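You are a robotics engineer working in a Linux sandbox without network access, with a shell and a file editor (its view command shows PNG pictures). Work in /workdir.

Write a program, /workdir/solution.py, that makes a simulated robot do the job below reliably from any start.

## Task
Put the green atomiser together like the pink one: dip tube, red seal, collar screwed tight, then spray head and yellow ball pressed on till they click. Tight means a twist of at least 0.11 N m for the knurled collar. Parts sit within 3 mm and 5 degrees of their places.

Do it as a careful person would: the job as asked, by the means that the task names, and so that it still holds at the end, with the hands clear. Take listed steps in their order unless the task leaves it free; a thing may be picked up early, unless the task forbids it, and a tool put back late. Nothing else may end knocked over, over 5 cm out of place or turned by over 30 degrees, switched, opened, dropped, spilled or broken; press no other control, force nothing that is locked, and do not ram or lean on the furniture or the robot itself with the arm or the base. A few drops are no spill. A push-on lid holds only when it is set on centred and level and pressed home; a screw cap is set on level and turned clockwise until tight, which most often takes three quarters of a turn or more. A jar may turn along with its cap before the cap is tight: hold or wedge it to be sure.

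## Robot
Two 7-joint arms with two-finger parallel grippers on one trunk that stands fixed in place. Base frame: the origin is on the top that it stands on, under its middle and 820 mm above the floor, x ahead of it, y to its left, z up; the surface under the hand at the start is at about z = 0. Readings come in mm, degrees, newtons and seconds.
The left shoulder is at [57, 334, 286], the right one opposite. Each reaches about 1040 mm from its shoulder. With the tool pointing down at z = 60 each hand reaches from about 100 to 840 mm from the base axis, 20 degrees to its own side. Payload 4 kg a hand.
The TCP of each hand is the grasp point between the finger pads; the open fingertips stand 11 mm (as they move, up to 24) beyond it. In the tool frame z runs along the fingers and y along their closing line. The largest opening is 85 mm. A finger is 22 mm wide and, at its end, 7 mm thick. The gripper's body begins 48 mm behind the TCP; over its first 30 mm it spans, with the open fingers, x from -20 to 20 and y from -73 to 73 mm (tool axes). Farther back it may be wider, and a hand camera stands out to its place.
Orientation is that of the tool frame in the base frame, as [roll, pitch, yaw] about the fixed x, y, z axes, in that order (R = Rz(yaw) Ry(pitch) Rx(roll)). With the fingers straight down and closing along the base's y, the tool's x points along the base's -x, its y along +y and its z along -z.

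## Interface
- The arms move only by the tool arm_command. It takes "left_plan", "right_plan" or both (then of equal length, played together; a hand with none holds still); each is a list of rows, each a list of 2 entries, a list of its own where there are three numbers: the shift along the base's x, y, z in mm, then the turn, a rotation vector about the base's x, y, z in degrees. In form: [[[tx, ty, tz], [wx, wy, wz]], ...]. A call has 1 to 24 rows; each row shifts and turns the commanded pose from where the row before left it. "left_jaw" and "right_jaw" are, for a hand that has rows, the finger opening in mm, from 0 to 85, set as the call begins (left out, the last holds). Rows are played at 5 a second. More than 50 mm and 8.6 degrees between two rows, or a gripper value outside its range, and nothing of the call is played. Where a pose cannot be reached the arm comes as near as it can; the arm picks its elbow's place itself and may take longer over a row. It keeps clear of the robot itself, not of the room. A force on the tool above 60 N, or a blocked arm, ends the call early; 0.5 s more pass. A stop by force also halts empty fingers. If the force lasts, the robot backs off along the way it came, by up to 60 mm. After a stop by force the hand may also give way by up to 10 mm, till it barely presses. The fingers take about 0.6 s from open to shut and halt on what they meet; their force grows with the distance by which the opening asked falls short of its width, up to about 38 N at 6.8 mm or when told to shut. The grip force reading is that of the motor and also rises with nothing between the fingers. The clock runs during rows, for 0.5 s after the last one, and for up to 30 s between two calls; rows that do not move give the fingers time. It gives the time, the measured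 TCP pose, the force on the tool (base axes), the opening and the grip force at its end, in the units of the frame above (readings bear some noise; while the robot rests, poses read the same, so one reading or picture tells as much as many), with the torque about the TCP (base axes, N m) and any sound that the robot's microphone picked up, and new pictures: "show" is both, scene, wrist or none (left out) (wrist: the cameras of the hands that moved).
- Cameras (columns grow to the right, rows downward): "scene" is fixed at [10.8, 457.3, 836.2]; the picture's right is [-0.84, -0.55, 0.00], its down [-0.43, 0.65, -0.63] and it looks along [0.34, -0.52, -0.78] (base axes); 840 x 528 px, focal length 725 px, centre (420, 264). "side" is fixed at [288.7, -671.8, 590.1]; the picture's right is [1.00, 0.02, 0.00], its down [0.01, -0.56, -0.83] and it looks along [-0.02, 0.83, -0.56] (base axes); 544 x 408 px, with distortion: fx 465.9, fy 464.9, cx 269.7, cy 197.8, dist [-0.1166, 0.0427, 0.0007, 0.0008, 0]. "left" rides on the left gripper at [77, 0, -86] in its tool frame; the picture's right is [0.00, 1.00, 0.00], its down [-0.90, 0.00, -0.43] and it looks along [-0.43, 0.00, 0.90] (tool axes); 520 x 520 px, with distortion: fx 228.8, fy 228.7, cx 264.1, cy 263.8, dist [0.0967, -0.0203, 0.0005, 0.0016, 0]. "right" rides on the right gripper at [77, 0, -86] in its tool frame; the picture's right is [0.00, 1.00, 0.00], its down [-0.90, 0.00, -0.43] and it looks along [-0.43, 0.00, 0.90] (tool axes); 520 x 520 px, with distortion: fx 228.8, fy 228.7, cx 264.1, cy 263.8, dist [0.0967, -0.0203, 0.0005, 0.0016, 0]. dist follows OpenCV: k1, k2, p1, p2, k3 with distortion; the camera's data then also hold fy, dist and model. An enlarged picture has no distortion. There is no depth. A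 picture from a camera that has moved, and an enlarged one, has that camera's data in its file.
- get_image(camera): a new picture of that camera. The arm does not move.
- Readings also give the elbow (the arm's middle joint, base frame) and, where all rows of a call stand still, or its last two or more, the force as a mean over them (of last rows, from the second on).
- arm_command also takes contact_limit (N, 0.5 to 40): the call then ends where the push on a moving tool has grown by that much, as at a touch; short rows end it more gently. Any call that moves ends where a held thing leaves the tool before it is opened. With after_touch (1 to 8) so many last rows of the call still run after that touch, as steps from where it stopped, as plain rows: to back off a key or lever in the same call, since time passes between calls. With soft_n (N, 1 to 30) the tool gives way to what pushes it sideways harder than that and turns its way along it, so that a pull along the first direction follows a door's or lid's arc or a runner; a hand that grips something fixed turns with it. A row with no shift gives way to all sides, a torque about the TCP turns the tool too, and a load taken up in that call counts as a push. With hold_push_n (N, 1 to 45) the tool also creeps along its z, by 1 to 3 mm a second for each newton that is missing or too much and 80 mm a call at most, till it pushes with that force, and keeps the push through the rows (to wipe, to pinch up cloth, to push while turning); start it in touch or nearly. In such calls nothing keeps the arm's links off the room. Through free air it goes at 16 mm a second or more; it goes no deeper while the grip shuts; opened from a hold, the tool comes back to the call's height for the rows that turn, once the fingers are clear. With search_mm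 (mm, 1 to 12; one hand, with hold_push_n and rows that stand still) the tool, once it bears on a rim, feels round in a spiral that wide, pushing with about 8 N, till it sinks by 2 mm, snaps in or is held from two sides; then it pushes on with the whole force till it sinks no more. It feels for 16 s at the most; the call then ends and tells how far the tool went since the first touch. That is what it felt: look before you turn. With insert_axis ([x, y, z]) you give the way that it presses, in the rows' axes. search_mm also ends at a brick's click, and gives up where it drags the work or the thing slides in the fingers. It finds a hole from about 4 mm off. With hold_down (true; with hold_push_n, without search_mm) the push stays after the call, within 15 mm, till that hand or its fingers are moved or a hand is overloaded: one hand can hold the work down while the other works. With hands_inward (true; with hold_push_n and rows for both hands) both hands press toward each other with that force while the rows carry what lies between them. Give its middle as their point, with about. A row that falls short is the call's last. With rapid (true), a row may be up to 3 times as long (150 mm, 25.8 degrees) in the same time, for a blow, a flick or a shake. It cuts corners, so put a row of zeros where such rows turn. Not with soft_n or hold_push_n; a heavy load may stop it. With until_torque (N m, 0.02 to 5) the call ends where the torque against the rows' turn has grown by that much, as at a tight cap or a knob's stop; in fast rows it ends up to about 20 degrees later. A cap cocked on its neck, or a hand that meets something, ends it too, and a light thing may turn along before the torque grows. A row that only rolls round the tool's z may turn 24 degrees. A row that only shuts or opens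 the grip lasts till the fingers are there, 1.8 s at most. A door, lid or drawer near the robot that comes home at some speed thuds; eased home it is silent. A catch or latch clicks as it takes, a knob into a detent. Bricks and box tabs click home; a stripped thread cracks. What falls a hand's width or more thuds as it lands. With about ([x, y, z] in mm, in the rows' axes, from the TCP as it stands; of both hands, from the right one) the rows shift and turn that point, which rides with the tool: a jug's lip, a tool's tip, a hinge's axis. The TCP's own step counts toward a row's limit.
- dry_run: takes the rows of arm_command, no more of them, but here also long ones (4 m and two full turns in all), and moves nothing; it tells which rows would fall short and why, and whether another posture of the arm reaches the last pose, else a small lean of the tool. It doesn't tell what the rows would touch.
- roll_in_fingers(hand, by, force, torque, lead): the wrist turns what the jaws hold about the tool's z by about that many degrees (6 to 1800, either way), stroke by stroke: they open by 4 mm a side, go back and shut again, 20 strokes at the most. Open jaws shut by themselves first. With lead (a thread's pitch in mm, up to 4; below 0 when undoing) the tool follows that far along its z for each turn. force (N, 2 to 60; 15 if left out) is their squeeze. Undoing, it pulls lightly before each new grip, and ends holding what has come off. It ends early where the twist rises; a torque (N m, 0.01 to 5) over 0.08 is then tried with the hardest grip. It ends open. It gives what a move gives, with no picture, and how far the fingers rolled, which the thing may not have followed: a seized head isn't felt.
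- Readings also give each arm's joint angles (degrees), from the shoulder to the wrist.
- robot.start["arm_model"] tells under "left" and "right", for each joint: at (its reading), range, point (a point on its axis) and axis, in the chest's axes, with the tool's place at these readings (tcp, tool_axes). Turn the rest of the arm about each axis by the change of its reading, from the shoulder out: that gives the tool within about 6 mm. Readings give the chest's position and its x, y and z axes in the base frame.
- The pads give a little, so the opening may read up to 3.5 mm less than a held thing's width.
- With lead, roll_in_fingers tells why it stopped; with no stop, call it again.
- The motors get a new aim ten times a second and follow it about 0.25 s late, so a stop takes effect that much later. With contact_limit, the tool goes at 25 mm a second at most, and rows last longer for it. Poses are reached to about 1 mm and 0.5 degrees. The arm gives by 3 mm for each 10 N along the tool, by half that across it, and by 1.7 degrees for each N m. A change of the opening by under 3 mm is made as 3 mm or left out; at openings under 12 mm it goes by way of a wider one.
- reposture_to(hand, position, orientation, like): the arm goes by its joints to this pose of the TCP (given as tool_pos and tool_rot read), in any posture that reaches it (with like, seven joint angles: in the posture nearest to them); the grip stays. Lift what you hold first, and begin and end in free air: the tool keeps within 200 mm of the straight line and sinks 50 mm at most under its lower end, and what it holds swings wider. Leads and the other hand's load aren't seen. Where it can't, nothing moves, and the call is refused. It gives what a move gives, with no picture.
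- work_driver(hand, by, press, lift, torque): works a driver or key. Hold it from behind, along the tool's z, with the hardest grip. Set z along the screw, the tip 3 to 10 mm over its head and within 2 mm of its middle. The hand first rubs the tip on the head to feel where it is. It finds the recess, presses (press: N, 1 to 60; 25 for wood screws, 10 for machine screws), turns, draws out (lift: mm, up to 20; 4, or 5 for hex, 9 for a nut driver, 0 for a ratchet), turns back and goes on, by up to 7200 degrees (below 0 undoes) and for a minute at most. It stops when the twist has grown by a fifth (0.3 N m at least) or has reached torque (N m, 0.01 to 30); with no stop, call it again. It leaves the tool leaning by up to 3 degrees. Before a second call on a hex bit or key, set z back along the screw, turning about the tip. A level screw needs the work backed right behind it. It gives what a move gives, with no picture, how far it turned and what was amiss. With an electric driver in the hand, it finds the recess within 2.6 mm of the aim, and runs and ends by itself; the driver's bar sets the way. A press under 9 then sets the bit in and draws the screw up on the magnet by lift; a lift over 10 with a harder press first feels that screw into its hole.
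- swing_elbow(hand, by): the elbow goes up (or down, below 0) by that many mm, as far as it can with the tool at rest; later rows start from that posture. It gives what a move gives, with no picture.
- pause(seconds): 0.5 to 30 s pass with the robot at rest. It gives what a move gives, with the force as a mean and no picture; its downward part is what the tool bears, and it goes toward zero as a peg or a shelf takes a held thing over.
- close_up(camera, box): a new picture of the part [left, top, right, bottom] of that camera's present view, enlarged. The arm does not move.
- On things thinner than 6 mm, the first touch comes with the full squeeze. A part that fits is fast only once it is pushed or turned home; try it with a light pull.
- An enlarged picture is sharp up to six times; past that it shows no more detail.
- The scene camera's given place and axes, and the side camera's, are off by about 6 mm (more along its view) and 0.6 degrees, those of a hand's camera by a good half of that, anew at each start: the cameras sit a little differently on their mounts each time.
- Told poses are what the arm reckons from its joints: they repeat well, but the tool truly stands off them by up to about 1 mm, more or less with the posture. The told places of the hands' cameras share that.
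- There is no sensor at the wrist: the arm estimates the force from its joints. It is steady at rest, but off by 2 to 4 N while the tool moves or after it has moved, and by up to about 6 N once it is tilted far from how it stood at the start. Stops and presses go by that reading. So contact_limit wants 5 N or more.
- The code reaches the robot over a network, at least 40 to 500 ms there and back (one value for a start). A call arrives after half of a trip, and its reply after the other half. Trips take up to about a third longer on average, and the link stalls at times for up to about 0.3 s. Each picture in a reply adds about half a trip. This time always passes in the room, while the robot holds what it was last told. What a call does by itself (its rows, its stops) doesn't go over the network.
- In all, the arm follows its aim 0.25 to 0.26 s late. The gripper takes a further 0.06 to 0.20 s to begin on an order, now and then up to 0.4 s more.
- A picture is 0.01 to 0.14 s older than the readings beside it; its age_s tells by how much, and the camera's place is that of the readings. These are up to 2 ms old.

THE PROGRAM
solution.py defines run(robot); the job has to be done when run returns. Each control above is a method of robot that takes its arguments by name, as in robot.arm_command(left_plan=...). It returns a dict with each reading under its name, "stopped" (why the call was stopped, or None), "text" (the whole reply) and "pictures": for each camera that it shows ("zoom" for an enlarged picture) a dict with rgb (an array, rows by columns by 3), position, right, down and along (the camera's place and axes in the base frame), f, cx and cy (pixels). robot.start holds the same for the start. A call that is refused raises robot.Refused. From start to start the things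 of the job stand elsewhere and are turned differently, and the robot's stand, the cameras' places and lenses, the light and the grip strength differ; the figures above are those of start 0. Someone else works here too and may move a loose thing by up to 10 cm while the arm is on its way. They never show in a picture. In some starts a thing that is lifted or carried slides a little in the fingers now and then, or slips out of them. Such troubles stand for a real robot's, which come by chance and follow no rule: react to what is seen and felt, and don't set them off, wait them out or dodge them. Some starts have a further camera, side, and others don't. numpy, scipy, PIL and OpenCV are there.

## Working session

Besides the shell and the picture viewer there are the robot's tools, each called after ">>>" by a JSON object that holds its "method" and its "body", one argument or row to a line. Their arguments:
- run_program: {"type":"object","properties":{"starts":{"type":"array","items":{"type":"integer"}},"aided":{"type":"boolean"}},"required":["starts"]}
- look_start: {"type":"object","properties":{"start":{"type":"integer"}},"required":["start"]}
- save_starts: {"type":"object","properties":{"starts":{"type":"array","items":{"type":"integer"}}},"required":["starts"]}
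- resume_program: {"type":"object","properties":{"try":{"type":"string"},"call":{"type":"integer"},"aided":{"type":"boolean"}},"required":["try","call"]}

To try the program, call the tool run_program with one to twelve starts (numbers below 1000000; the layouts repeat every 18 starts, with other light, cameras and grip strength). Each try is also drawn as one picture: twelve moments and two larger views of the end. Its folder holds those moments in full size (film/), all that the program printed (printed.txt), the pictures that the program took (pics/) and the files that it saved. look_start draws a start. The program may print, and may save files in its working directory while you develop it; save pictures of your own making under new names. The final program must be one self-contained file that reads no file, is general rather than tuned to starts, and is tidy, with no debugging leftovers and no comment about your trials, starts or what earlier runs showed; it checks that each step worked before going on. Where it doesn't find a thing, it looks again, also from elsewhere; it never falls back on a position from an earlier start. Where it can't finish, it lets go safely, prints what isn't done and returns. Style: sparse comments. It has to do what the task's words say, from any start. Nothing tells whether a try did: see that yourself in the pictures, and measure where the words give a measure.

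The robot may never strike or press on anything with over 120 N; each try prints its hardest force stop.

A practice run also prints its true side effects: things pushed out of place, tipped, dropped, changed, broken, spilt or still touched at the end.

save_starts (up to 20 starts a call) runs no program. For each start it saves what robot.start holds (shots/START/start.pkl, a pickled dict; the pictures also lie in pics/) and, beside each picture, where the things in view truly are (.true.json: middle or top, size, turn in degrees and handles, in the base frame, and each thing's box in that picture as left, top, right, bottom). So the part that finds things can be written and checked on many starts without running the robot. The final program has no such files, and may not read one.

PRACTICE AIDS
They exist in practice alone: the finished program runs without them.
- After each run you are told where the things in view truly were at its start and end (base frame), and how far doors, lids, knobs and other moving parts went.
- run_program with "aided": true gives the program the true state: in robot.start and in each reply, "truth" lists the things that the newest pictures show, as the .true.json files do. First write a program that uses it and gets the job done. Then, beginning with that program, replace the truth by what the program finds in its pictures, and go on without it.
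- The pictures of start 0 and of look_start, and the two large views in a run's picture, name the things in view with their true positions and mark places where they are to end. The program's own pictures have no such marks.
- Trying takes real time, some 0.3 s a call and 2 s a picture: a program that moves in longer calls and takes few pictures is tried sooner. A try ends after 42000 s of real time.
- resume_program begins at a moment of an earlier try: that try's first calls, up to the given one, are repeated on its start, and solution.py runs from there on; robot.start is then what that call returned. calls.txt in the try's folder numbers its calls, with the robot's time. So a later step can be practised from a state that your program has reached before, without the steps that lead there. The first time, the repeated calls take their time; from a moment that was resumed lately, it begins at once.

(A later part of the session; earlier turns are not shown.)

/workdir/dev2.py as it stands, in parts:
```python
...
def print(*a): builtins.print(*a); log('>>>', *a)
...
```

```bash
cd /workdir && sed -n 560,1111p solution.py
```

```text
    def descend(self, by, step=3.0):
        return self.rise(-by, step, contact_limit=7)

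    def twist(self, by):
        self.move(self.aim, turn(UP * by) @ self.aim_axes)

    def set_jaw(self, opening):
        self.play([(STILL, STILL)], jaw=opening)

    def lift_elbow(self):
        if abs(self.reading("joint angles")[2]) > 48:
            self.call("swing_elbow", hand=self.side, by=300)

    def roll_to(self, yaw, **options):
        """Rolls in stages, since the elbow swings along and has to be kept off the wall."""
        by = yaw - self.yaw
        stages = int(abs(by) // 45 + 1)
        for _ in range(stages):
            self.play([(STILL, UP * by / stages / 3)] * 3, **options)
            self.lift_elbow()

    def align(self, offset, goal, within):
        """Hops until the tool point at offset stands over goal; plain small shifts would be swallowed."""
        for gain in (0.7, 0.5, 0.4, 0.3, 0.3, 0.3):
            miss = (goal - self.at - self.axes @ offset) * LEVEL
            if np.linalg.norm(miss) < within:
                break
            self.play([(gain * miss + 4 * UP, STILL), (-4 * UP, STILL)])

    def ceiling(self, point):
        return min(TRAVEL_Z, np.sqrt(max(715 ** 2 - apart(point, self.shoulder) ** 2, 150 ** 2)) - 23)

    def travel(self, point, yaw=None, z=None, **options):
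        """Goes up, then across to stand over point."""
        if self.aim[2] < self.ceiling(self.aim) - 2:
            self.move(at_height(self.aim, self.ceiling(self.aim)))
        yaw = self.yaws(point)[0] if yaw is None else self.wound(point, yaw)
        if lean(-self.aim_axes[:, 2]) > 15:
            self.move(self.aim, pointing_down(self.yaw))
        self.lift_elbow()
        twist = yaw - self.bearing(point) - self.yaw + self.bearing(self.aim)
        if abs(twist) > 45:
            self.roll_to(self.yaw + twist - np.sign(twist) * 20)
        goal = at_height(point, z or self.ceiling(point))
        self.move(goal, pointing_down(yaw), **options)
        return np.linalg.norm(self.at - goal) < 8

    def park(self):
        if apart(self.at, self.rest) > 20:
            self.travel(self.rest, self.sign * 70, self.rest[2])

    def unwind(self):
        """Draws back from the wall and goes to rest with the elbow upright and no joint wound up."""
        self.move([self.rest[0], self.at[1], max(self.at[2], 290)])
        self.move(self.rest)
        bearing = self.sign * self.bearing(self.rest)
        self.call("reposture_to", hand=self.side, position=self.rest.tolist(), orientation=[180, 0, -110 * self.sign],
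                  like=[-bearing, 8, 0, 106, 0, 66, 110 + bearing])
        self.aim, self.aim_axes = self.at, self.axes

    def look(self, point, radius):
        """A close picture of what lies within radius of point."""
        local = ((point - self.at) @ self.axes - self.lens_at - self.mount[:3]) @ self.lens_axes
        flat = local[:2] / local[2]
        k1, k2 = self.lens.get("dist", np.zeros(5))[:2]
        flat *= 1 + k1 * (flat @ flat) + k2 * (flat @ flat) ** 2
        centre = np.array([self.lens["cx"], self.lens["cy"]]) + self.lens["f"] * flat
        size = np.array(self.lens["rgb"].shape[1::-1])
        half = int(np.clip(self.lens["f"] * radius / local[2], size[0] / 12 + 1, size.min() / 2))
        u, v = np.clip(centre, half, size - half).astype(int).tolist()
        reply = self.robot.close_up(camera=self.side, box=[u - half, v - half, u + half, v + half])
        return View(reply["pictures"]["zoom"], self.axes, self.mount)

    def calibrate(self, neck):
        """Looks at the bare neck from several sides to find both it and the camera's true mount."""
        def misses(q):
            rows = [q[:3] / 4, q[3:6] / 0.35, [(q[8] - BOTTLE.seat) / 0.1]]
            for view, points, found, normals, weight in sights:
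                view.correct(q[:6])
                rows.append(0.15 * weight * ((view.project(points + q[6:]) - found) * normals).sum(1))
            return np.concatenate(rows)

        shape, sights, mount = BOTTLE.shape, [], self.mount
        for yaw, distance in ((0, None), (-10, 125), (60, 125), (130, 125), (60, 200)):
            if distance:
                axes = pointing_down(self.sign * yaw)
                self.move(neck - axes @ (self.lens_at + distance * self.lens_axes[:, 2]), axes)
            span = 10 if distance else 28
            view = self.look(neck, span + 20)
            fit = view.refine(shape, view.search(shape, neck, grid(span, 0.3))[1], z_slack=10)
            points, tangents = view.outline(shape, fit.at, UP, 1.0)
            sights.append((view, points - fit.at, *view.edges(points, tangents, 2)))
            best = least_squares(misses, np.r_[self.mount, neck if distance else fit.at], loss="soft_l1")
            if fit.support < 0.6 or np.mean(np.abs(best.fun)) > 0.3:
                self.mount = mount
                return None
            self.mount, neck = best.x[:6], best.x[6:]
        return neck

    def past_fingers(self, points):
        """Which points the hand's camera sees without a finger in front of or right beside them."""
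        local, lens = (points - self.at) @ self.axes, self.lens_at + self.mount[:3]
        beyond = local[:, 2] - tip_reach(self.gap)
        crossing = local[:, 0] + (lens[0] - local[:, 0]) * beyond / (local[:, 2] - lens[2])
        return (np.abs(local[:, 1]) < self.gap / 2 - 0.7) | ((beyond > 0) & (crossing > 11.5))

    def check_load(self):
        """Measures how the held part has slid and swung in the fingers; gives the picture."""
        shape = self.load.whole or self.load.shape
        guess, axis = self.at + self.axes @ self.first_hold.at, self.axes @ self.first_hold.axis
        view = self.look(guess + axis * (shape.top + shape.bottom / 2) / 2, 38)
        offsets = grid(8, 0.3, self.axes[:, 0], self.axes[:, 2])
        tilts = [self.axes @ [skew, swing, 0] for skew in (-2, 0, 2) for swing in (-18, -12, -7, -3, 0, 3, 7, 12, 18)]
        fits = {slid: view.leaning(shape, guess - UP * slid, offsets, tilts, axis, guess[2] - slid, self.past_fingers)
                for slid in (0, 6, 12)}
        fit = fits[max(fits, key=lambda slid: fits[slid].support - 0.007 * slid)]
        if fit.support > 0.45:
            self.hold = Fit((fit.at - self.at) @ self.axes, fit.axis @ self.axes, fit.support)
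        return view

    def bring(self, goal, **options):
        """Moves the held part to goal, setting it upright if it leans in the fingers."""
        axes, axis = self.aim_axes, self.aim_axes @ self.hold.axis
        if lean(axis) > (1.2 if self.load.whole else 3):
            axes = upright_to(axis).T @ axes
        return self.move(goal - axes @ self.hold.at, axes, **options)

    def press(self, lowest):
        """Pushes straight down in small steps till something clicks, and eases off again."""
        line, start, steer, clicks = self.at, self.aim, STILL, self.clicks
        inward = (self.shoulder - line) * LEVEL / apart(self.shoulder, line)
        while self.clicks == clicks and self.push < MAX_PUSH and lowest < self.at[2] < self.aim[2] + 32:
            steer = 0.5 * steer + 0.75 * (line - self.at) * LEVEL
            z = self.aim[2] - 2
            if self.move(at_height(start + steer + inward * SPLAY * (self.at[2] - z), z))["stopped"]:
                break
        self.move(at_height(start, self.at[2]))

    def release(self):
        self.load = None
        self.set_jaw(self.gap + 12)


class Job:
    def __init__(self, robot):
        state = dict(robot.start)
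        self.arms = [Arm(robot, side, state) for side in ("left", "right")]
        self.overviews, self.emptied, self.obstacles, self.stack = [], [], [], [BOTTLE]
        self.centre = self.heading = self.clearing = self.taken_from = None
        self.setbacks = 0

    def use(self, arm):
        for other in self.arms:
            if other is not arm:
                other.park()
        self.arm = arm

    def survey(self, lookouts):
        self.overviews, self.emptied = [], []
        for lookout in lookouts:
            self.arm.travel(lookout, z=270, jaw=None if self.arm.load else 85)
            self.overviews.append(self.arm.look(at_height(lookout, 30) - [30, 0, 0], 260))

    def sightings(self, part):
        """Likely places of the part: from the pictures so far, then from fresh ones taken elsewhere."""
        for lookouts, count in (((), 2), (LOOKOUTS[:2], 4), (LOOKOUTS[2:], 12)):
            if lookouts:
                self.survey(lookouts)
            lists = []
            for patch in part.patches:
                places = []
                for _, place in sorted((entry for view in self.overviews for entry in view.spot(*patch)),
                                       key=lambda entry: -entry[0]):
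                    fitted = part in STEPS and apart(place, self.centre) < 40
                    if not fitted and all(apart(place, other) > 22 for other in places + self.emptied):
                        places.append(place)
                lists.append(places)
            yield from (places[rank] for rank in range(count) for places in lists if rank < len(places))

    def find(self, part, either_hand=True):
        """Brings a hand over the part; gives its pose and the picture that shows it."""
        for place in self.sightings(part):
            if either_hand:
                self.use(min(self.arms, key=lambda arm: abs(apart(place, arm.shoulder) - 480)))
            if not self.arm.travel(place, self.arm.yaws(place)[5 * (self.setbacks % 3)]):
                continue
            guess = at_height(place, part.rests[0])
            view = self.arm.look(guess + UP * part.shape.top / 2, 50)
            fit = view.standing(part.shape, guess, 25, part.rests)
            if fit.support < part.shape.enough + 0.17 and part.fallen and place[2] < 50:
                middle = at_height(place, BOARD_Z + part.shape.radius)
                wide = self.arm.look(middle, 75) if part.whole else view
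                lying = wide.lying(part.whole or part.shape, middle, 18, part.fallen.tilts)
                if lying.support > max(part.shape.enough + 0.06, fit.support):
                    return lying, wide
            if fit.support > part.shape.enough:
                return fit, view
        raise Unfinished(f"the {part.name} was not found")

    def prepare(self):
        for arm in self.arms:
            arm.unwind()
        self.survey(LOOKOUTS[:2])
        for arm in self.arms:
            self.use(arm)
            self.calibrate()
        model, view = self.find(MODEL, either_hand=False)
        self.heading = view.nozzle_bearing(at_height(model.at, HEAD.seat))
        self.obstacles = [Obstacle(model.at, 17, BALL.seat + BALL.shape.top)]
        for at in (self.centre, model.at):
            self.obstacles += [Obstacle(at, 41, 27), Obstacle(at, 27, 68)]

    def calibrate(self):
        for place in self.sightings(BOTTLE):
            if self.arm.travel(place):
                self.centre = self.arm.calibrate(at_height(place, BOTTLE.seat))
                if self.centre is not None:
                    return
        raise Unfinished("the bottle was not found")

    def sight_stack(self):
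        """Stands over the bottle and measures where its topmost part is."""
        arm, last = self.arm, self.stack[-1]
        guess = at_height(self.centre, last.seat)
        fit = arm.look(guess + UP * last.shape.top / 2, 32).standing(last.shape, guess, 5, (last.seat,))
        self.centre = fit.at
        if fit.support < 0.4:
            self.centre = self.find(BOTTLE._replace(shape=last.shape, rests=(last.seat,)), either_hand=False)[0].at
        return self.centre

    def crowding(self, at, axes, gap):
        """How far the hand in this pose reaches into the room kept round the obstacles, in all."""
        spheres = hand_spheres(gap)
        points, total = at + spheres[:, :3] @ axes.T, 0.0
        for obstacle in self.obstacles + [Obstacle(self.centre, 16, self.stack_top())]:
            beside = np.abs((points - obstacle.at) @ turn(UP * self.heading))[:, :2].max(1) - obstacle.half_width
            room = np.maximum(beside, points[:, 2] - obstacle.top) - spheres[:, 3]
            total += np.maximum(3 - room, 0).sum()
        return total

    def stack_top(self):
        return max(done.seat + done.shape.top for done in self.stack)

    def grip(self, part, fit, view, pinches, slant=0.0, facing=None):
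        """Takes the part with the hand at this angle to its axis, in the roomiest of the ways; gives the yaw."""
        def grip_point(fit, yaw, pinch):
            tips = fit.at + pinch.along * fit.axis + pinch.above * np.cross(fit.axis, side)
            return tips + tilt @ pointing_down(yaw) @ [pinch.aside, 0, -tip_reach(pinch.width)]

        def crowding(yaw, pinch, opening):
            hand = grip_point(fit, yaw, pinch), tilt @ pointing_down(yaw), opening
            return self.crowding(*hand) + (12 * view.clutter(*hand) if fit.at[2] < 50 else 0)

        def lower(z, step, slack):
            arm.descend(arm.at[2] - z, step)
            if arm.at[2] > z + slack:
                for finger in arm.at + hand_spheres(opening)[:2, :3] @ arm.axes.T:
                    self.obstacles.append(Obstacle(finger, 6, finger[2] + 5))
                raise Retry(f"the fingers met something beside the {part.name}")

        arm, shape = self.arm, part.whole if slant and part.whole else part.shape
        side = turn(UP * bearing_of(fit.axis))[:, 1]
        tilted, started = lean(fit.axis) > 10, self.started(part, fit)
        tilt = turn(side * (lean(fit.axis) - slant) if tilted else STILL)
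        facing = bearing_of(fit.axis) if tilted and facing is None else facing
        yaws = arm.yaws(fit.at) if facing is None else [facing] if slant == SLANT else [facing - 180, facing]
        ways = [(arm.wound(fit.at, yaw + pinch.turn), pinch, pinch.width + spare)
                for pinch in pinches for spare in (14, 7) for yaw in yaws]
        for yaw, pinch, opening in sorted(ways, key=lambda way: round(crowding(*way) / 2)):
            goal = grip_point(fit, yaw, pinch)
            if arm.reaches(goal, yaw, tilt):
                break
        else:
            raise OutOfReach(f"the {part.name} is out of reach")
        arm.travel(goal, yaw, jaw=opening)
        if tilted:
            arm.move(arm.aim, tilt @ pointing_down(yaw))
        lower(goal[2] + shape.top - part.tips + 10, 30, 4.5)
        view = arm.look(fit.at + fit.axis * (shape.top + shape.bottom) / 2, 32 - shape.bottom / 3)
        if lean(fit.axis) < 1:
            fit = view.standing(shape, fit.at, 6, part.rests if fit.at[2] < 50 else fit.at[2:])
        else:
            fit = view.leaning(shape, fit.at, grid(4, 0.3), grid(2, 2), fit.axis)
        if fit.support < 0.45:
            raise Retry(f"the {part.name} is no longer where it was")
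        goal = grip_point(fit, yaw, pinch)
        arm.align(STILL, goal, 0.5)
        lower(goal[2], 5, 4.5 if part is BALL else 2.5)
        arm.set_jaw(pinch.jaw)
        arm.least_gap = pinch.jaw + 1 if pinch.jaw else max(pinch.width - 4, pinch.width / 2)
        if not arm.least_gap < arm.gap < pinch.width + 3:
            arm.set_jaw(opening)
            raise Retry(f"the fingers did not close on the {part.name}")
        in_plane = arm.axes * [1, 0, 1]
        arm.load = part
        arm.hold = arm.first_hold = Fit((fit.at - arm.at) @ in_plane, fit.axis @ in_plane, 1.0)
        self.taken_from = arm.at, yaw
        self.emptied.append(fit.at)
        if not started:
            arm.rise(20 if slant else 20 - (part.whole or part.shape).bottom, step=10)
        return yaw

    def locate(self, part):
        """Finds the part, which may have dropped onto the bottle."""
        if self.setbacks and apart(self.arm.at, self.centre) < 45:
            self.arm.travel(self.centre, jaw=part.width + 14)
            with suppress(Retry):
                return self.inspect(part)
        return self.find(part)

    def pick(self, part, fit, view):
        """Takes the part up; gives the yaw that it wants over the bottle."""
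        if lean(fit.axis) > 25 and fit.at[2] < 60:
            return self.pick_fallen(part, fit, view)
        if part is TUBE and fit.at[2] < part.rests[0] + 5:
            self.obstacles.append(Obstacle(fit.at, 17, part.rests[0]))
        pinches = [Pinch(part.tips, 0, part.width)]
        if part is HEAD:
            nozzle = view.nozzle_bearing(fit.at)
            return self.grip(part, fit, view, pinches, facing=nozzle) + self.heading - nozzle
        self.grip(part, fit, view, pinches)
        yaws = self.arm.yaws(self.centre)
        return next(yaw for yaw in yaws if part is not COLLAR or yaw - FIRST_TURN in yaws)

    def pick_fallen(self, part, fit, view):
        """Lays a fallen part in the open, then takes it slantwise and turns it upright; the tube stays in the hand."""
        arm, bearing = self.arm, bearing_of(fit.axis)
        if self.clearing is None:
            self.clearing = max((view.clearing() for view in self.overviews), key=lambda entry: entry[0])[1]
        if apart(fit.at, self.clearing) < 60 and abs(wrapped(bearing - self.heading)) < 45:
            with suppress(OutOfReach):
                self.grip(part, fit, view, [part.fallen.slanted], SLANT)
                return self.heading - 180 if part is TUBE else self.stand_up(part)
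        yaw = self.grip(part, fit, view, part.fallen.square, 90)
        arm.travel(self.clearing, yaw + self.heading - bearing)
        arm.move(self.clearing + UP * (part.shape.radius + 35) - arm.axes @ arm.hold.at * LEVEL)
        arm.descend(30)
        arm.release()
        raise Retry(f"the {part.name} had fallen over and now lies in the open")

    def stand_up(self, part):
        arm = self.arm
        arm.travel(self.clearing, self.heading - 180)
        arm.bring(self.clearing + UP * 40)
        arm.check_load()
        arm.bring(self.clearing + UP * 14)
        arm.descend(18)
        arm.release()
        raise Retry(f"the {part.name} has been stood up")

    def set_on(self, part, yaw):
        """Lowers the held part onto the bottle until it has found its way in."""
        arm = self.arm
        clear = self.stack_top() + 5 - (part.whole or part.shape).bottom
        for nudge in (0, 0, 1.5, -1.5):
            arm.travel(self.centre, yaw)
            goal = self.sight_stack() + nudge * arm.axes[:, 0]
            arm.bring(at_height(goal, clear + 12))
            view = arm.check_load()
            if part is HEAD:
                twist = wrapped(self.heading - view.nozzle_bearing(arm.load_at, arm.axes @ arm.hold.axis))
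                if 1.5 < abs(twist) < 40:
                    arm.twist(twist)
            arm.bring(at_height(goal, clear))
            arm.align(arm.hold.at, goal, 0.4)
            arm.descend(arm.load_at[2] - part.seat + 2)
            if arm.load_at[2] > part.entry:
                arm.check_load()
            if arm.load_at[2] < part.entry:
                return
            arm.rise(clear - arm.load_at[2], step=10)
        self.put_back()
        raise Retry(f"the {part.name} would not go on")

    def put_back(self):
        arm, (at, yaw) = self.arm, self.taken_from
        arm.travel(at, yaw)
        arm.descend(arm.at[2] - at[2], step=8)
        arm.release()

    def inspect(self, part):
        """Lifts the open hand off the part on the bottle and measures how that sits."""
        arm, shape = self.arm, part.shape
        seat = at_height(self.centre, part.seat)
        arm.move(at_height(arm.aim, max(part.entry + shape.top, 114) + 34), step=15)
        if lean(-arm.aim_axes[:, 2]) > 15:
            arm.move(at_height(seat, arm.aim[2]), pointing_down(arm.yaw))
        view = arm.look(seat + UP * (shape.top + part.entry - part.seat) / 2, 36)
        if part is SEAL:
            view.isolate("red")
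        fits = []
        for top, step, span, tilts, enough in ((part.entry + 3, 0.4, 1.2, grid(3, 3), 0.45),
                                               (self.stack_top() + 3, 0.8, 7.2, grid(50, 10), 0.6)):
            heights = np.arange(-2, top - part.seat, step)
            offsets = (grid(span, step)[:, None] + heights[:, None] * UP).reshape(-1, 3)
            fit = view.leaning(shape, seat, offsets, tilts)
            if fit.support > enough:
                fits.append(fit)
                if fit.support > 0.62:
                    break
        if not fits:
            raise Retry(f"the {part.name} is not on the bottle")
        return max(fits, key=lambda fit: fit.support), view

    def started(self, part, fit):
        """Whether the part has found its way in on the bottle, so that it must not be lifted again."""
        level = lean(fit.axis) < (20 if part.crown else 10)
        return level and apart(fit.at, self.centre) < 4 and fit.at[2] < part.entry + 3

    def drop_in(self, part):
        self.arm.release()
        if self.inspect(part)[0].at[2] > part.seat + 3:
            raise Retry(f"the {part.name} is not all the way in")

    def press_on(self, part):
        arm = self.arm
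        beyond = 2.5 if part.crown else 0.6
        arm.press(arm.at[2] - arm.load_at[2] + part.seat - beyond)
        arm.release()
        self.push_home(part)

    def push_home(self, part):
        """Pushes the part down with the fingertips until it is seen to be home."""
        arm, (shoulder, jaw) = self.arm, part.shoulder
        reach = shoulder + tip_reach(jaw)
        for pushes_left in (2, 1, 0):
            fit, view = self.inspect(part)
            if fit.at[2] < part.seat + 2 * part.shape.roughness and (arm.clicks or not part.crown):
                return self.straighten(part, fit, view) if part.crown else None
            if not self.started(part, fit):
                raise Retry(f"the {part.name} sits askew")
            if pushes_left:
                middle = self.centre if part is SEAL else fit.at + fit.axis * shoulder
                arm.move(at_height(middle, arm.aim[2]), pointing_down(arm.yaw))
                arm.align(STILL, middle, 0.5)
                arm.descend(arm.at[2] - fit.at[2] - reach - 3.5 - part.shape.radius * np.hypot(*fit.axis[:2]))
                arm.set_jaw(jaw)
                arm.press(part.seat + reach - 3)
                arm.rise(2, jaw=part.width + 14)
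        raise Unfinished(f"the {part.name} did not go home")

    def straighten(self, part, fit, view):
        """A snapped-on part may lean or face aside: it is centred by its crown and turned by its body."""
        def pinch(point, height, width, yaw, twist=0):
            yaw = arm.wound(self.centre, yaw, period=180, margin=12 + abs(twist))
            arm.roll_to(yaw)
            arm.move(at_height(point, arm.aim[2]), pointing_down(yaw), jaw=width + 20)
            arm.descend(arm.at[2] - part.seat - height - tip_reach(width), step=5)
            arm.align(STILL, point, 0.4)
            arm.set_jaw(0)
            if twist:
                arm.twist(twist)
            arm.set_jaw(part.width + 14)

        arm, (crown, crown_width) = self.arm, part.crown
        for slack in (1.0, 1.0, 1.0, 1.4, 1.4, 1.8, 1.8):
            self.centre = view.standing(COLLAR.shape, at_height(self.centre, COLLAR.seat), 3, [COLLAR.seat]).at
            miss = (view.in_line(fit.at + fit.axis * crown, part.seat + crown) - self.centre) * LEVEL
            nozzle = view.nozzle_bearing(fit.at, fit.axis) if part is HEAD else self.heading
            if np.linalg.norm(miss) > slack:
                pinch(self.centre - 0.2 * miss, crown - 4, crown_width, bearing_of(miss) + 90)
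            elif abs(wrapped(self.heading - nozzle)) > 2.5 * slack:
                pinch(self.centre, part.tips, part.width, nozzle, wrapped(self.heading - nozzle))
            else:
                return
            fit, view = self.inspect(part)
        raise Unfinished(f"the {part.name} does not sit straight")

    def screw_down(self, part):
        arm = self.arm
        yaw = arm.yaw
        arm.play([(STILL, STILL)] * 3, hold_push_n=6)
        for _ in range(3):
            arm.roll_to(arm.yaw - FIRST_TURN / 3, hold_push_n=6, about=(arm.axes @ arm.hold.at).tolist())
        grip = arm.load_at[2] + part.tips + tip_reach(part.width)
        arm.aim = arm.at - UP * arm.push / 3
        arm.release()
        arm.move(at_height(self.centre, grip), pointing_down(arm.yaw))
        stalls = 0
        for _ in range(8):
            reply = arm.call("roll_in_fingers", hand=arm.side, by=500, force=20, torque=COLLAR_TORQUE, lead=2)
            stalled = "torque" in (reply["stopped"] or "")
            stalls = stalls + 1 if stalled and reply["fingers rolled"] < 15 else int(stalled)
            if stalls == 2 or arm.gap < part.width / 2:
                break
        arm.aim, arm.aim_axes = arm.at, arm.axes
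        arm.rise(45)
        arm.roll_to(yaw)
        if stalls < 2 or self.inspect(part)[0].at[2] > part.seat + 1.5:
            raise Unfinished(f"the {part.name} is not tight")

    def fit_loose_seal(self, fit, view):
        """The squashed ring is poorly held, so it goes the shortest way and is let go over the pump."""
        arm, way = self.arm, apart(fit.at, self.centre)
        self.grip(SEAL, fit, view, LOOSE_SEAL, max(0, lean(fit.axis) - 35))
        tops = [top for at, _, top in self.obstacles if apart(at, fit.at) + apart(at, self.centre) < way + 100]
        clear = max(tops + [self.stack_top()]) + 5
        for point in (fit.at, self.centre):
            arm.bring(at_height(point, clear), step=15)
        arm.descend(clear - SEAL.entry)
        arm.release()
        self.push_home(SEAL)

    def fit(self, part):
        fit, view = self.locate(part)
        if part.shoulder and self.started(part, fit):
            self.push_home(part)
        elif part is SEAL and abs(fit.at[2] - part.rests[0]) > 2:
            self.fit_loose_seal(fit, view)
        else:
            yaw = self.pick(part, fit, view)
            if not self.started(part, fit):
                self.set_on(part, yaw)
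            fasten = self.screw_down if part is COLLAR else self.press_on if part.shoulder else self.drop_in
            fasten(part)
        self.stack.append(part)

    def persist(self, part):
        self.setbacks = 0
        for arm in self.arms:
            arm.clicks = 0
        while self.setbacks < 15:
            try:
                return self.fit(part)
            except Retry as trouble:
                print(f"Starting over: {trouble}.")
                self.setbacks += 1
                self.overviews = []
        raise Unfinished("too many tries")

    def finish(self):
        """Puts back whatever is still held and takes the hands clear."""
        arm = self.arm
        with suppress(Slipped):
            if arm.load:
                self.put_back()
        arm.move(at_height(arm.aim, max(arm.aim[2], arm.ceiling(arm.aim))))
        arm.park()


def run(robot):
    job = Job(robot)
    try:
        job.prepare()
        for part in STEPS:
            job.persist(part)
        print("The atomiser is put together.")
    except (Unfinished, robot.Refused) as trouble:
        print(f"Stopped: {trouble}. Not done: {', '.join(part.name for part in STEPS[len(job.stack) - 1:])}.")
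    job.finish()
```

```bash
cd /workdir && ls runs/059_start9003/pics | grep png | sed -n 1,30p; ls runs/059_start9003/film
python3 - <<'E'
from PIL import Image, ImageDraw
import glob
ims=[]
for s in (7074,8084,9003,10013,11007,12002):
    im=Image.open(f'runs/059_start{s}/film.png').convert('RGB').crop((0,600,640,1000))
    ImageDraw.Draw(im).text((5,5),str(s),fill=(255,255,255))
    ims.append(im)
o=Image.new('RGB',(1920,800))
for i,im in enumerate(ims): o.paste(im,((i%3)*640,(i//3)*400))
o.save('/tmp/ends_059.png')
fs=[f for f in sorted(glob.glob('runs/059_start9003/pics/*zoom*.png'))]
print(len(fs)); print(fs[12:20])
o=Image.new('RGB',(1600,800))
for i,f in enumerate(fs[12:20]):
    im=Image.open(f).convert('RGB').resize((400,400)); ImageDraw.Draw(im).text((5,5),f.split('/')[-1],fill=(255,0,0)); o.paste(im,((i%4)*400,(i//4)*400))
o.save('/tmp/slip_9003.png')
E
```

```text
000_left.png
000_right.png
000_scene.png
000_side.png
011_zoom.png
014_zoom.png
016_zoom.png
018_zoom.png
021_zoom.png
023_zoom.png
026_zoom.png
033_zoom.png
036_zoom.png
038_zoom.png
041_zoom.png
043_zoom.png
049_zoom.png
052_zoom.png
058_zoom.png
068_zoom.png
070_zoom.png
073_zoom.png
078_zoom.png
086_zoom.png
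088_zoom.png
096_zoom.png
099_zoom.png
105_zoom.png
113_zoom.png
115_zoom.png
00_0s.png
01_24s.png
02_54s.png
03_73s.png
04_96s.png
05_116s.png
06_149s.png
07_178s.png
08_223s.png
09_328s.png
10_405s.png
11_462s.png
42
['runs/059_start9003/pics/049_zoom.png', 'runs/059_start9003/pics/052_zoom.png', 'runs/059_start9003/pics/058_zoom.png', 'runs/059_start9003/pics/068_zoom.png', 'runs/059_start9003/pics/070_zoom.png', 'runs/059_start9003/pics/073_zoom.png', 'runs/059_start9003/pics/078_zoom.png', 'runs/059_start9003/pics/086_zoom.png']
```

View /tmp/ends_059.png

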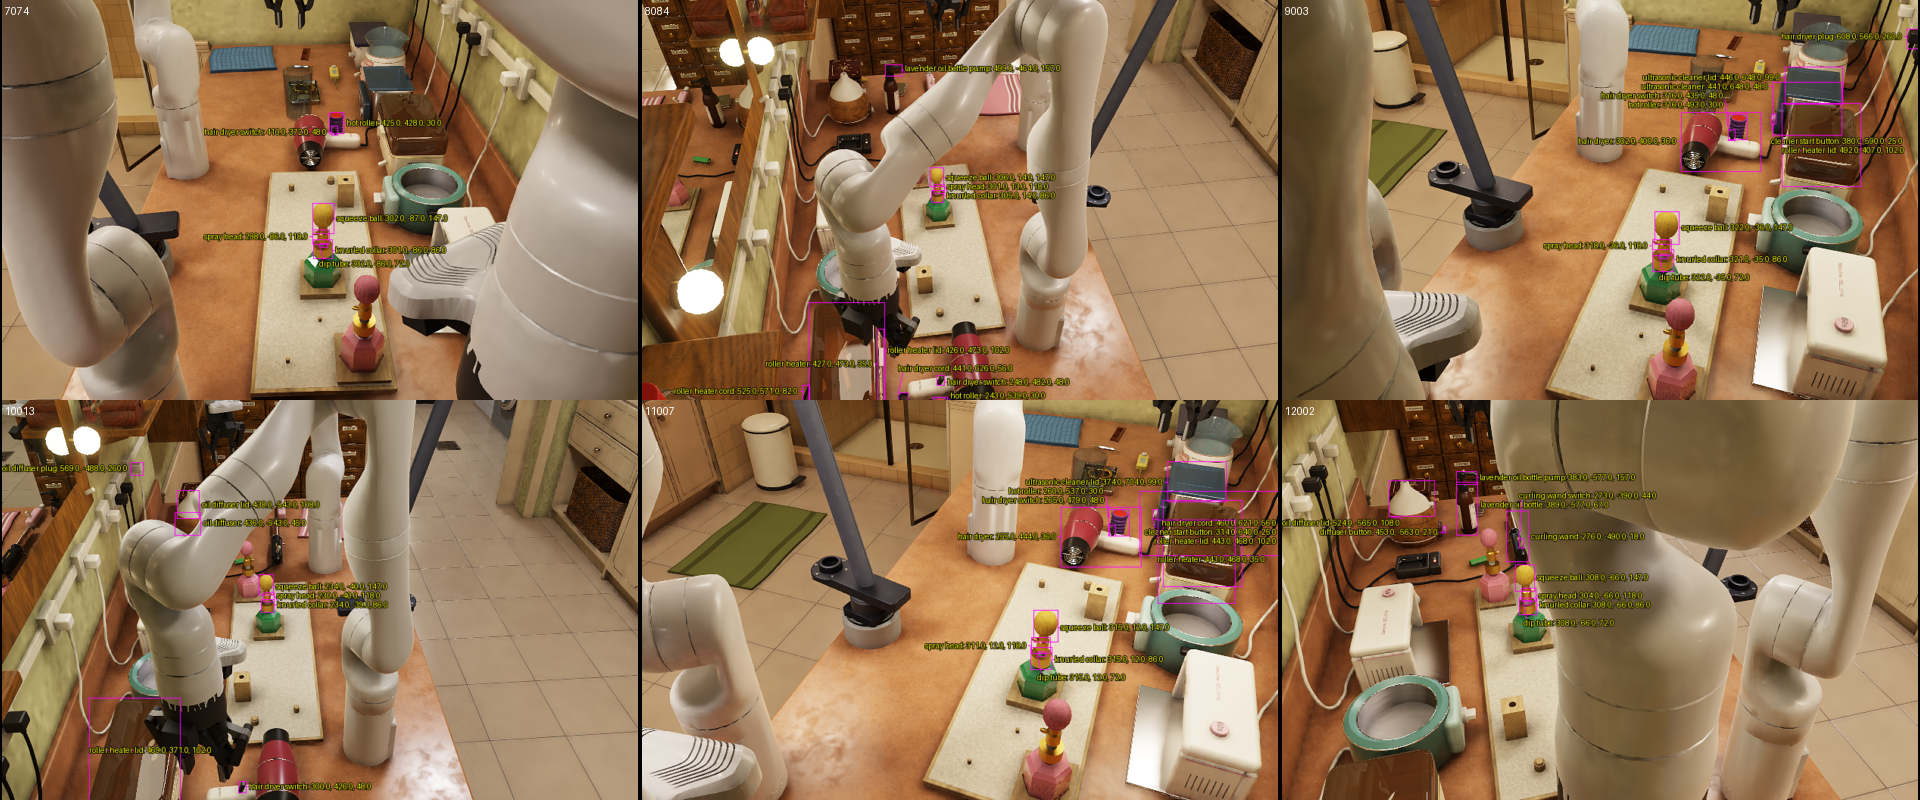

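View /tmp/slip_9003.png

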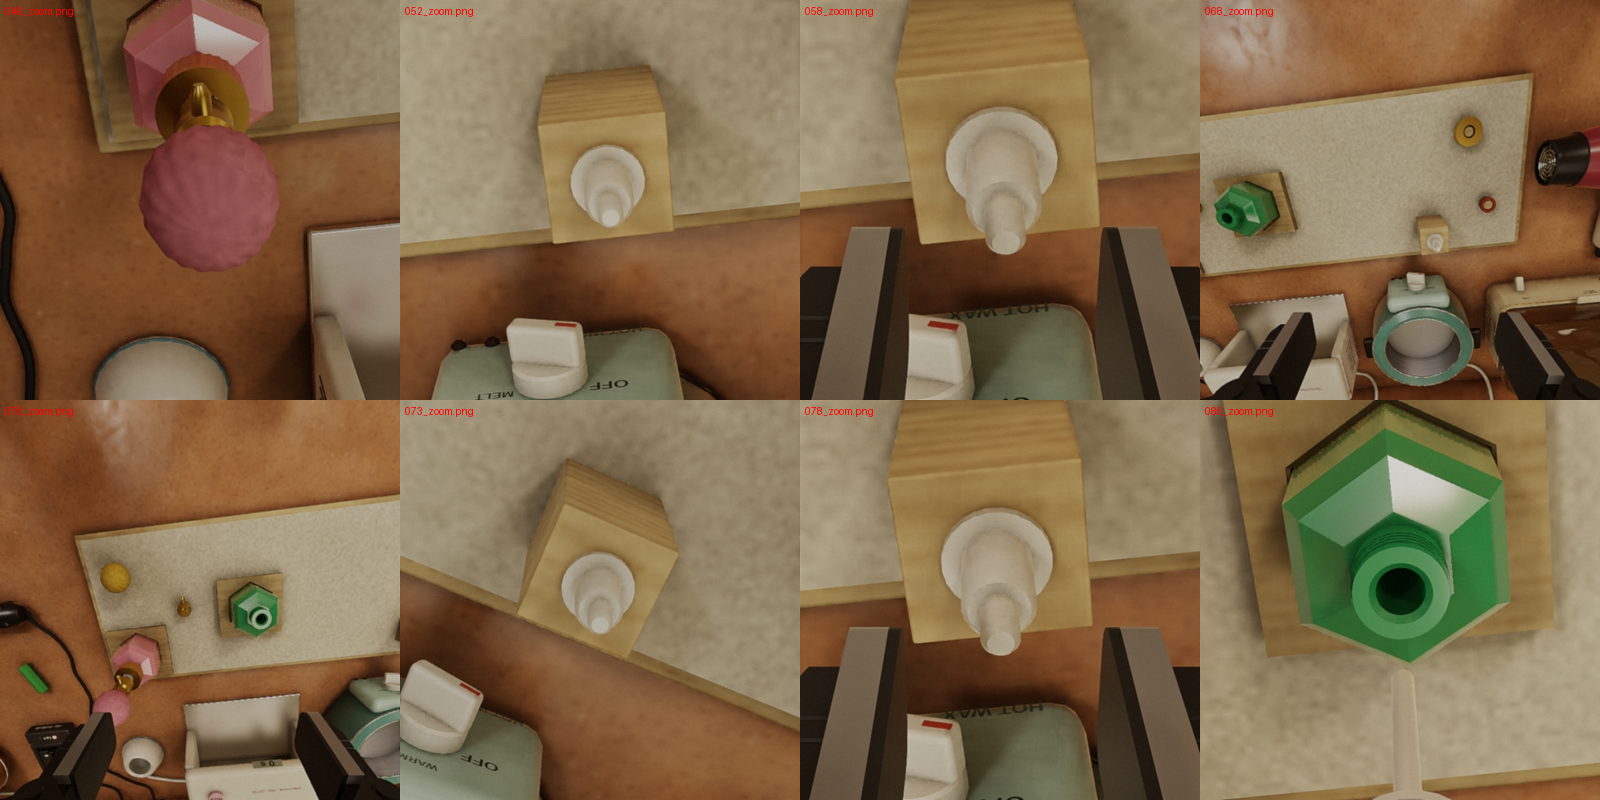

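```bash
cd /workdir && md5sum solution.py runs/058_*/solution.py runs/059_*/solution.py | awk '{print $1}' | sort | uniq -c; for d in runs/058_* runs/059_*; do echo "$d: $(tr '\n' ' ' < $d/printed.txt)"; done; grep -nE "open\(|truth|pickle|imwrite|\.save\(" solution.py
```

```text
     13 649d73e8c8b13d3a727f54d2220d4bbb
runs/058_start1009: The atomiser is put together. 
runs/058_start2020: The atomiser is put together. 
runs/058_start3031: The atomiser is put together. 
runs/058_start4042: The atomiser is put together. 
runs/058_start5053: The atomiser is put together. 
runs/058_start6064: The atomiser is put together. 
runs/059_start10013: The atomiser is put together. 
runs/059_start11007: The atomiser is put together. 
runs/059_start12002: The atomiser is put together. 
runs/059_start7074: The atomiser is put together. 
runs/059_start8084: The atomiser is put together. 
runs/059_start9003: Starting over: the dip tube slipped out of the fingers. The atomiser is put together. 
```

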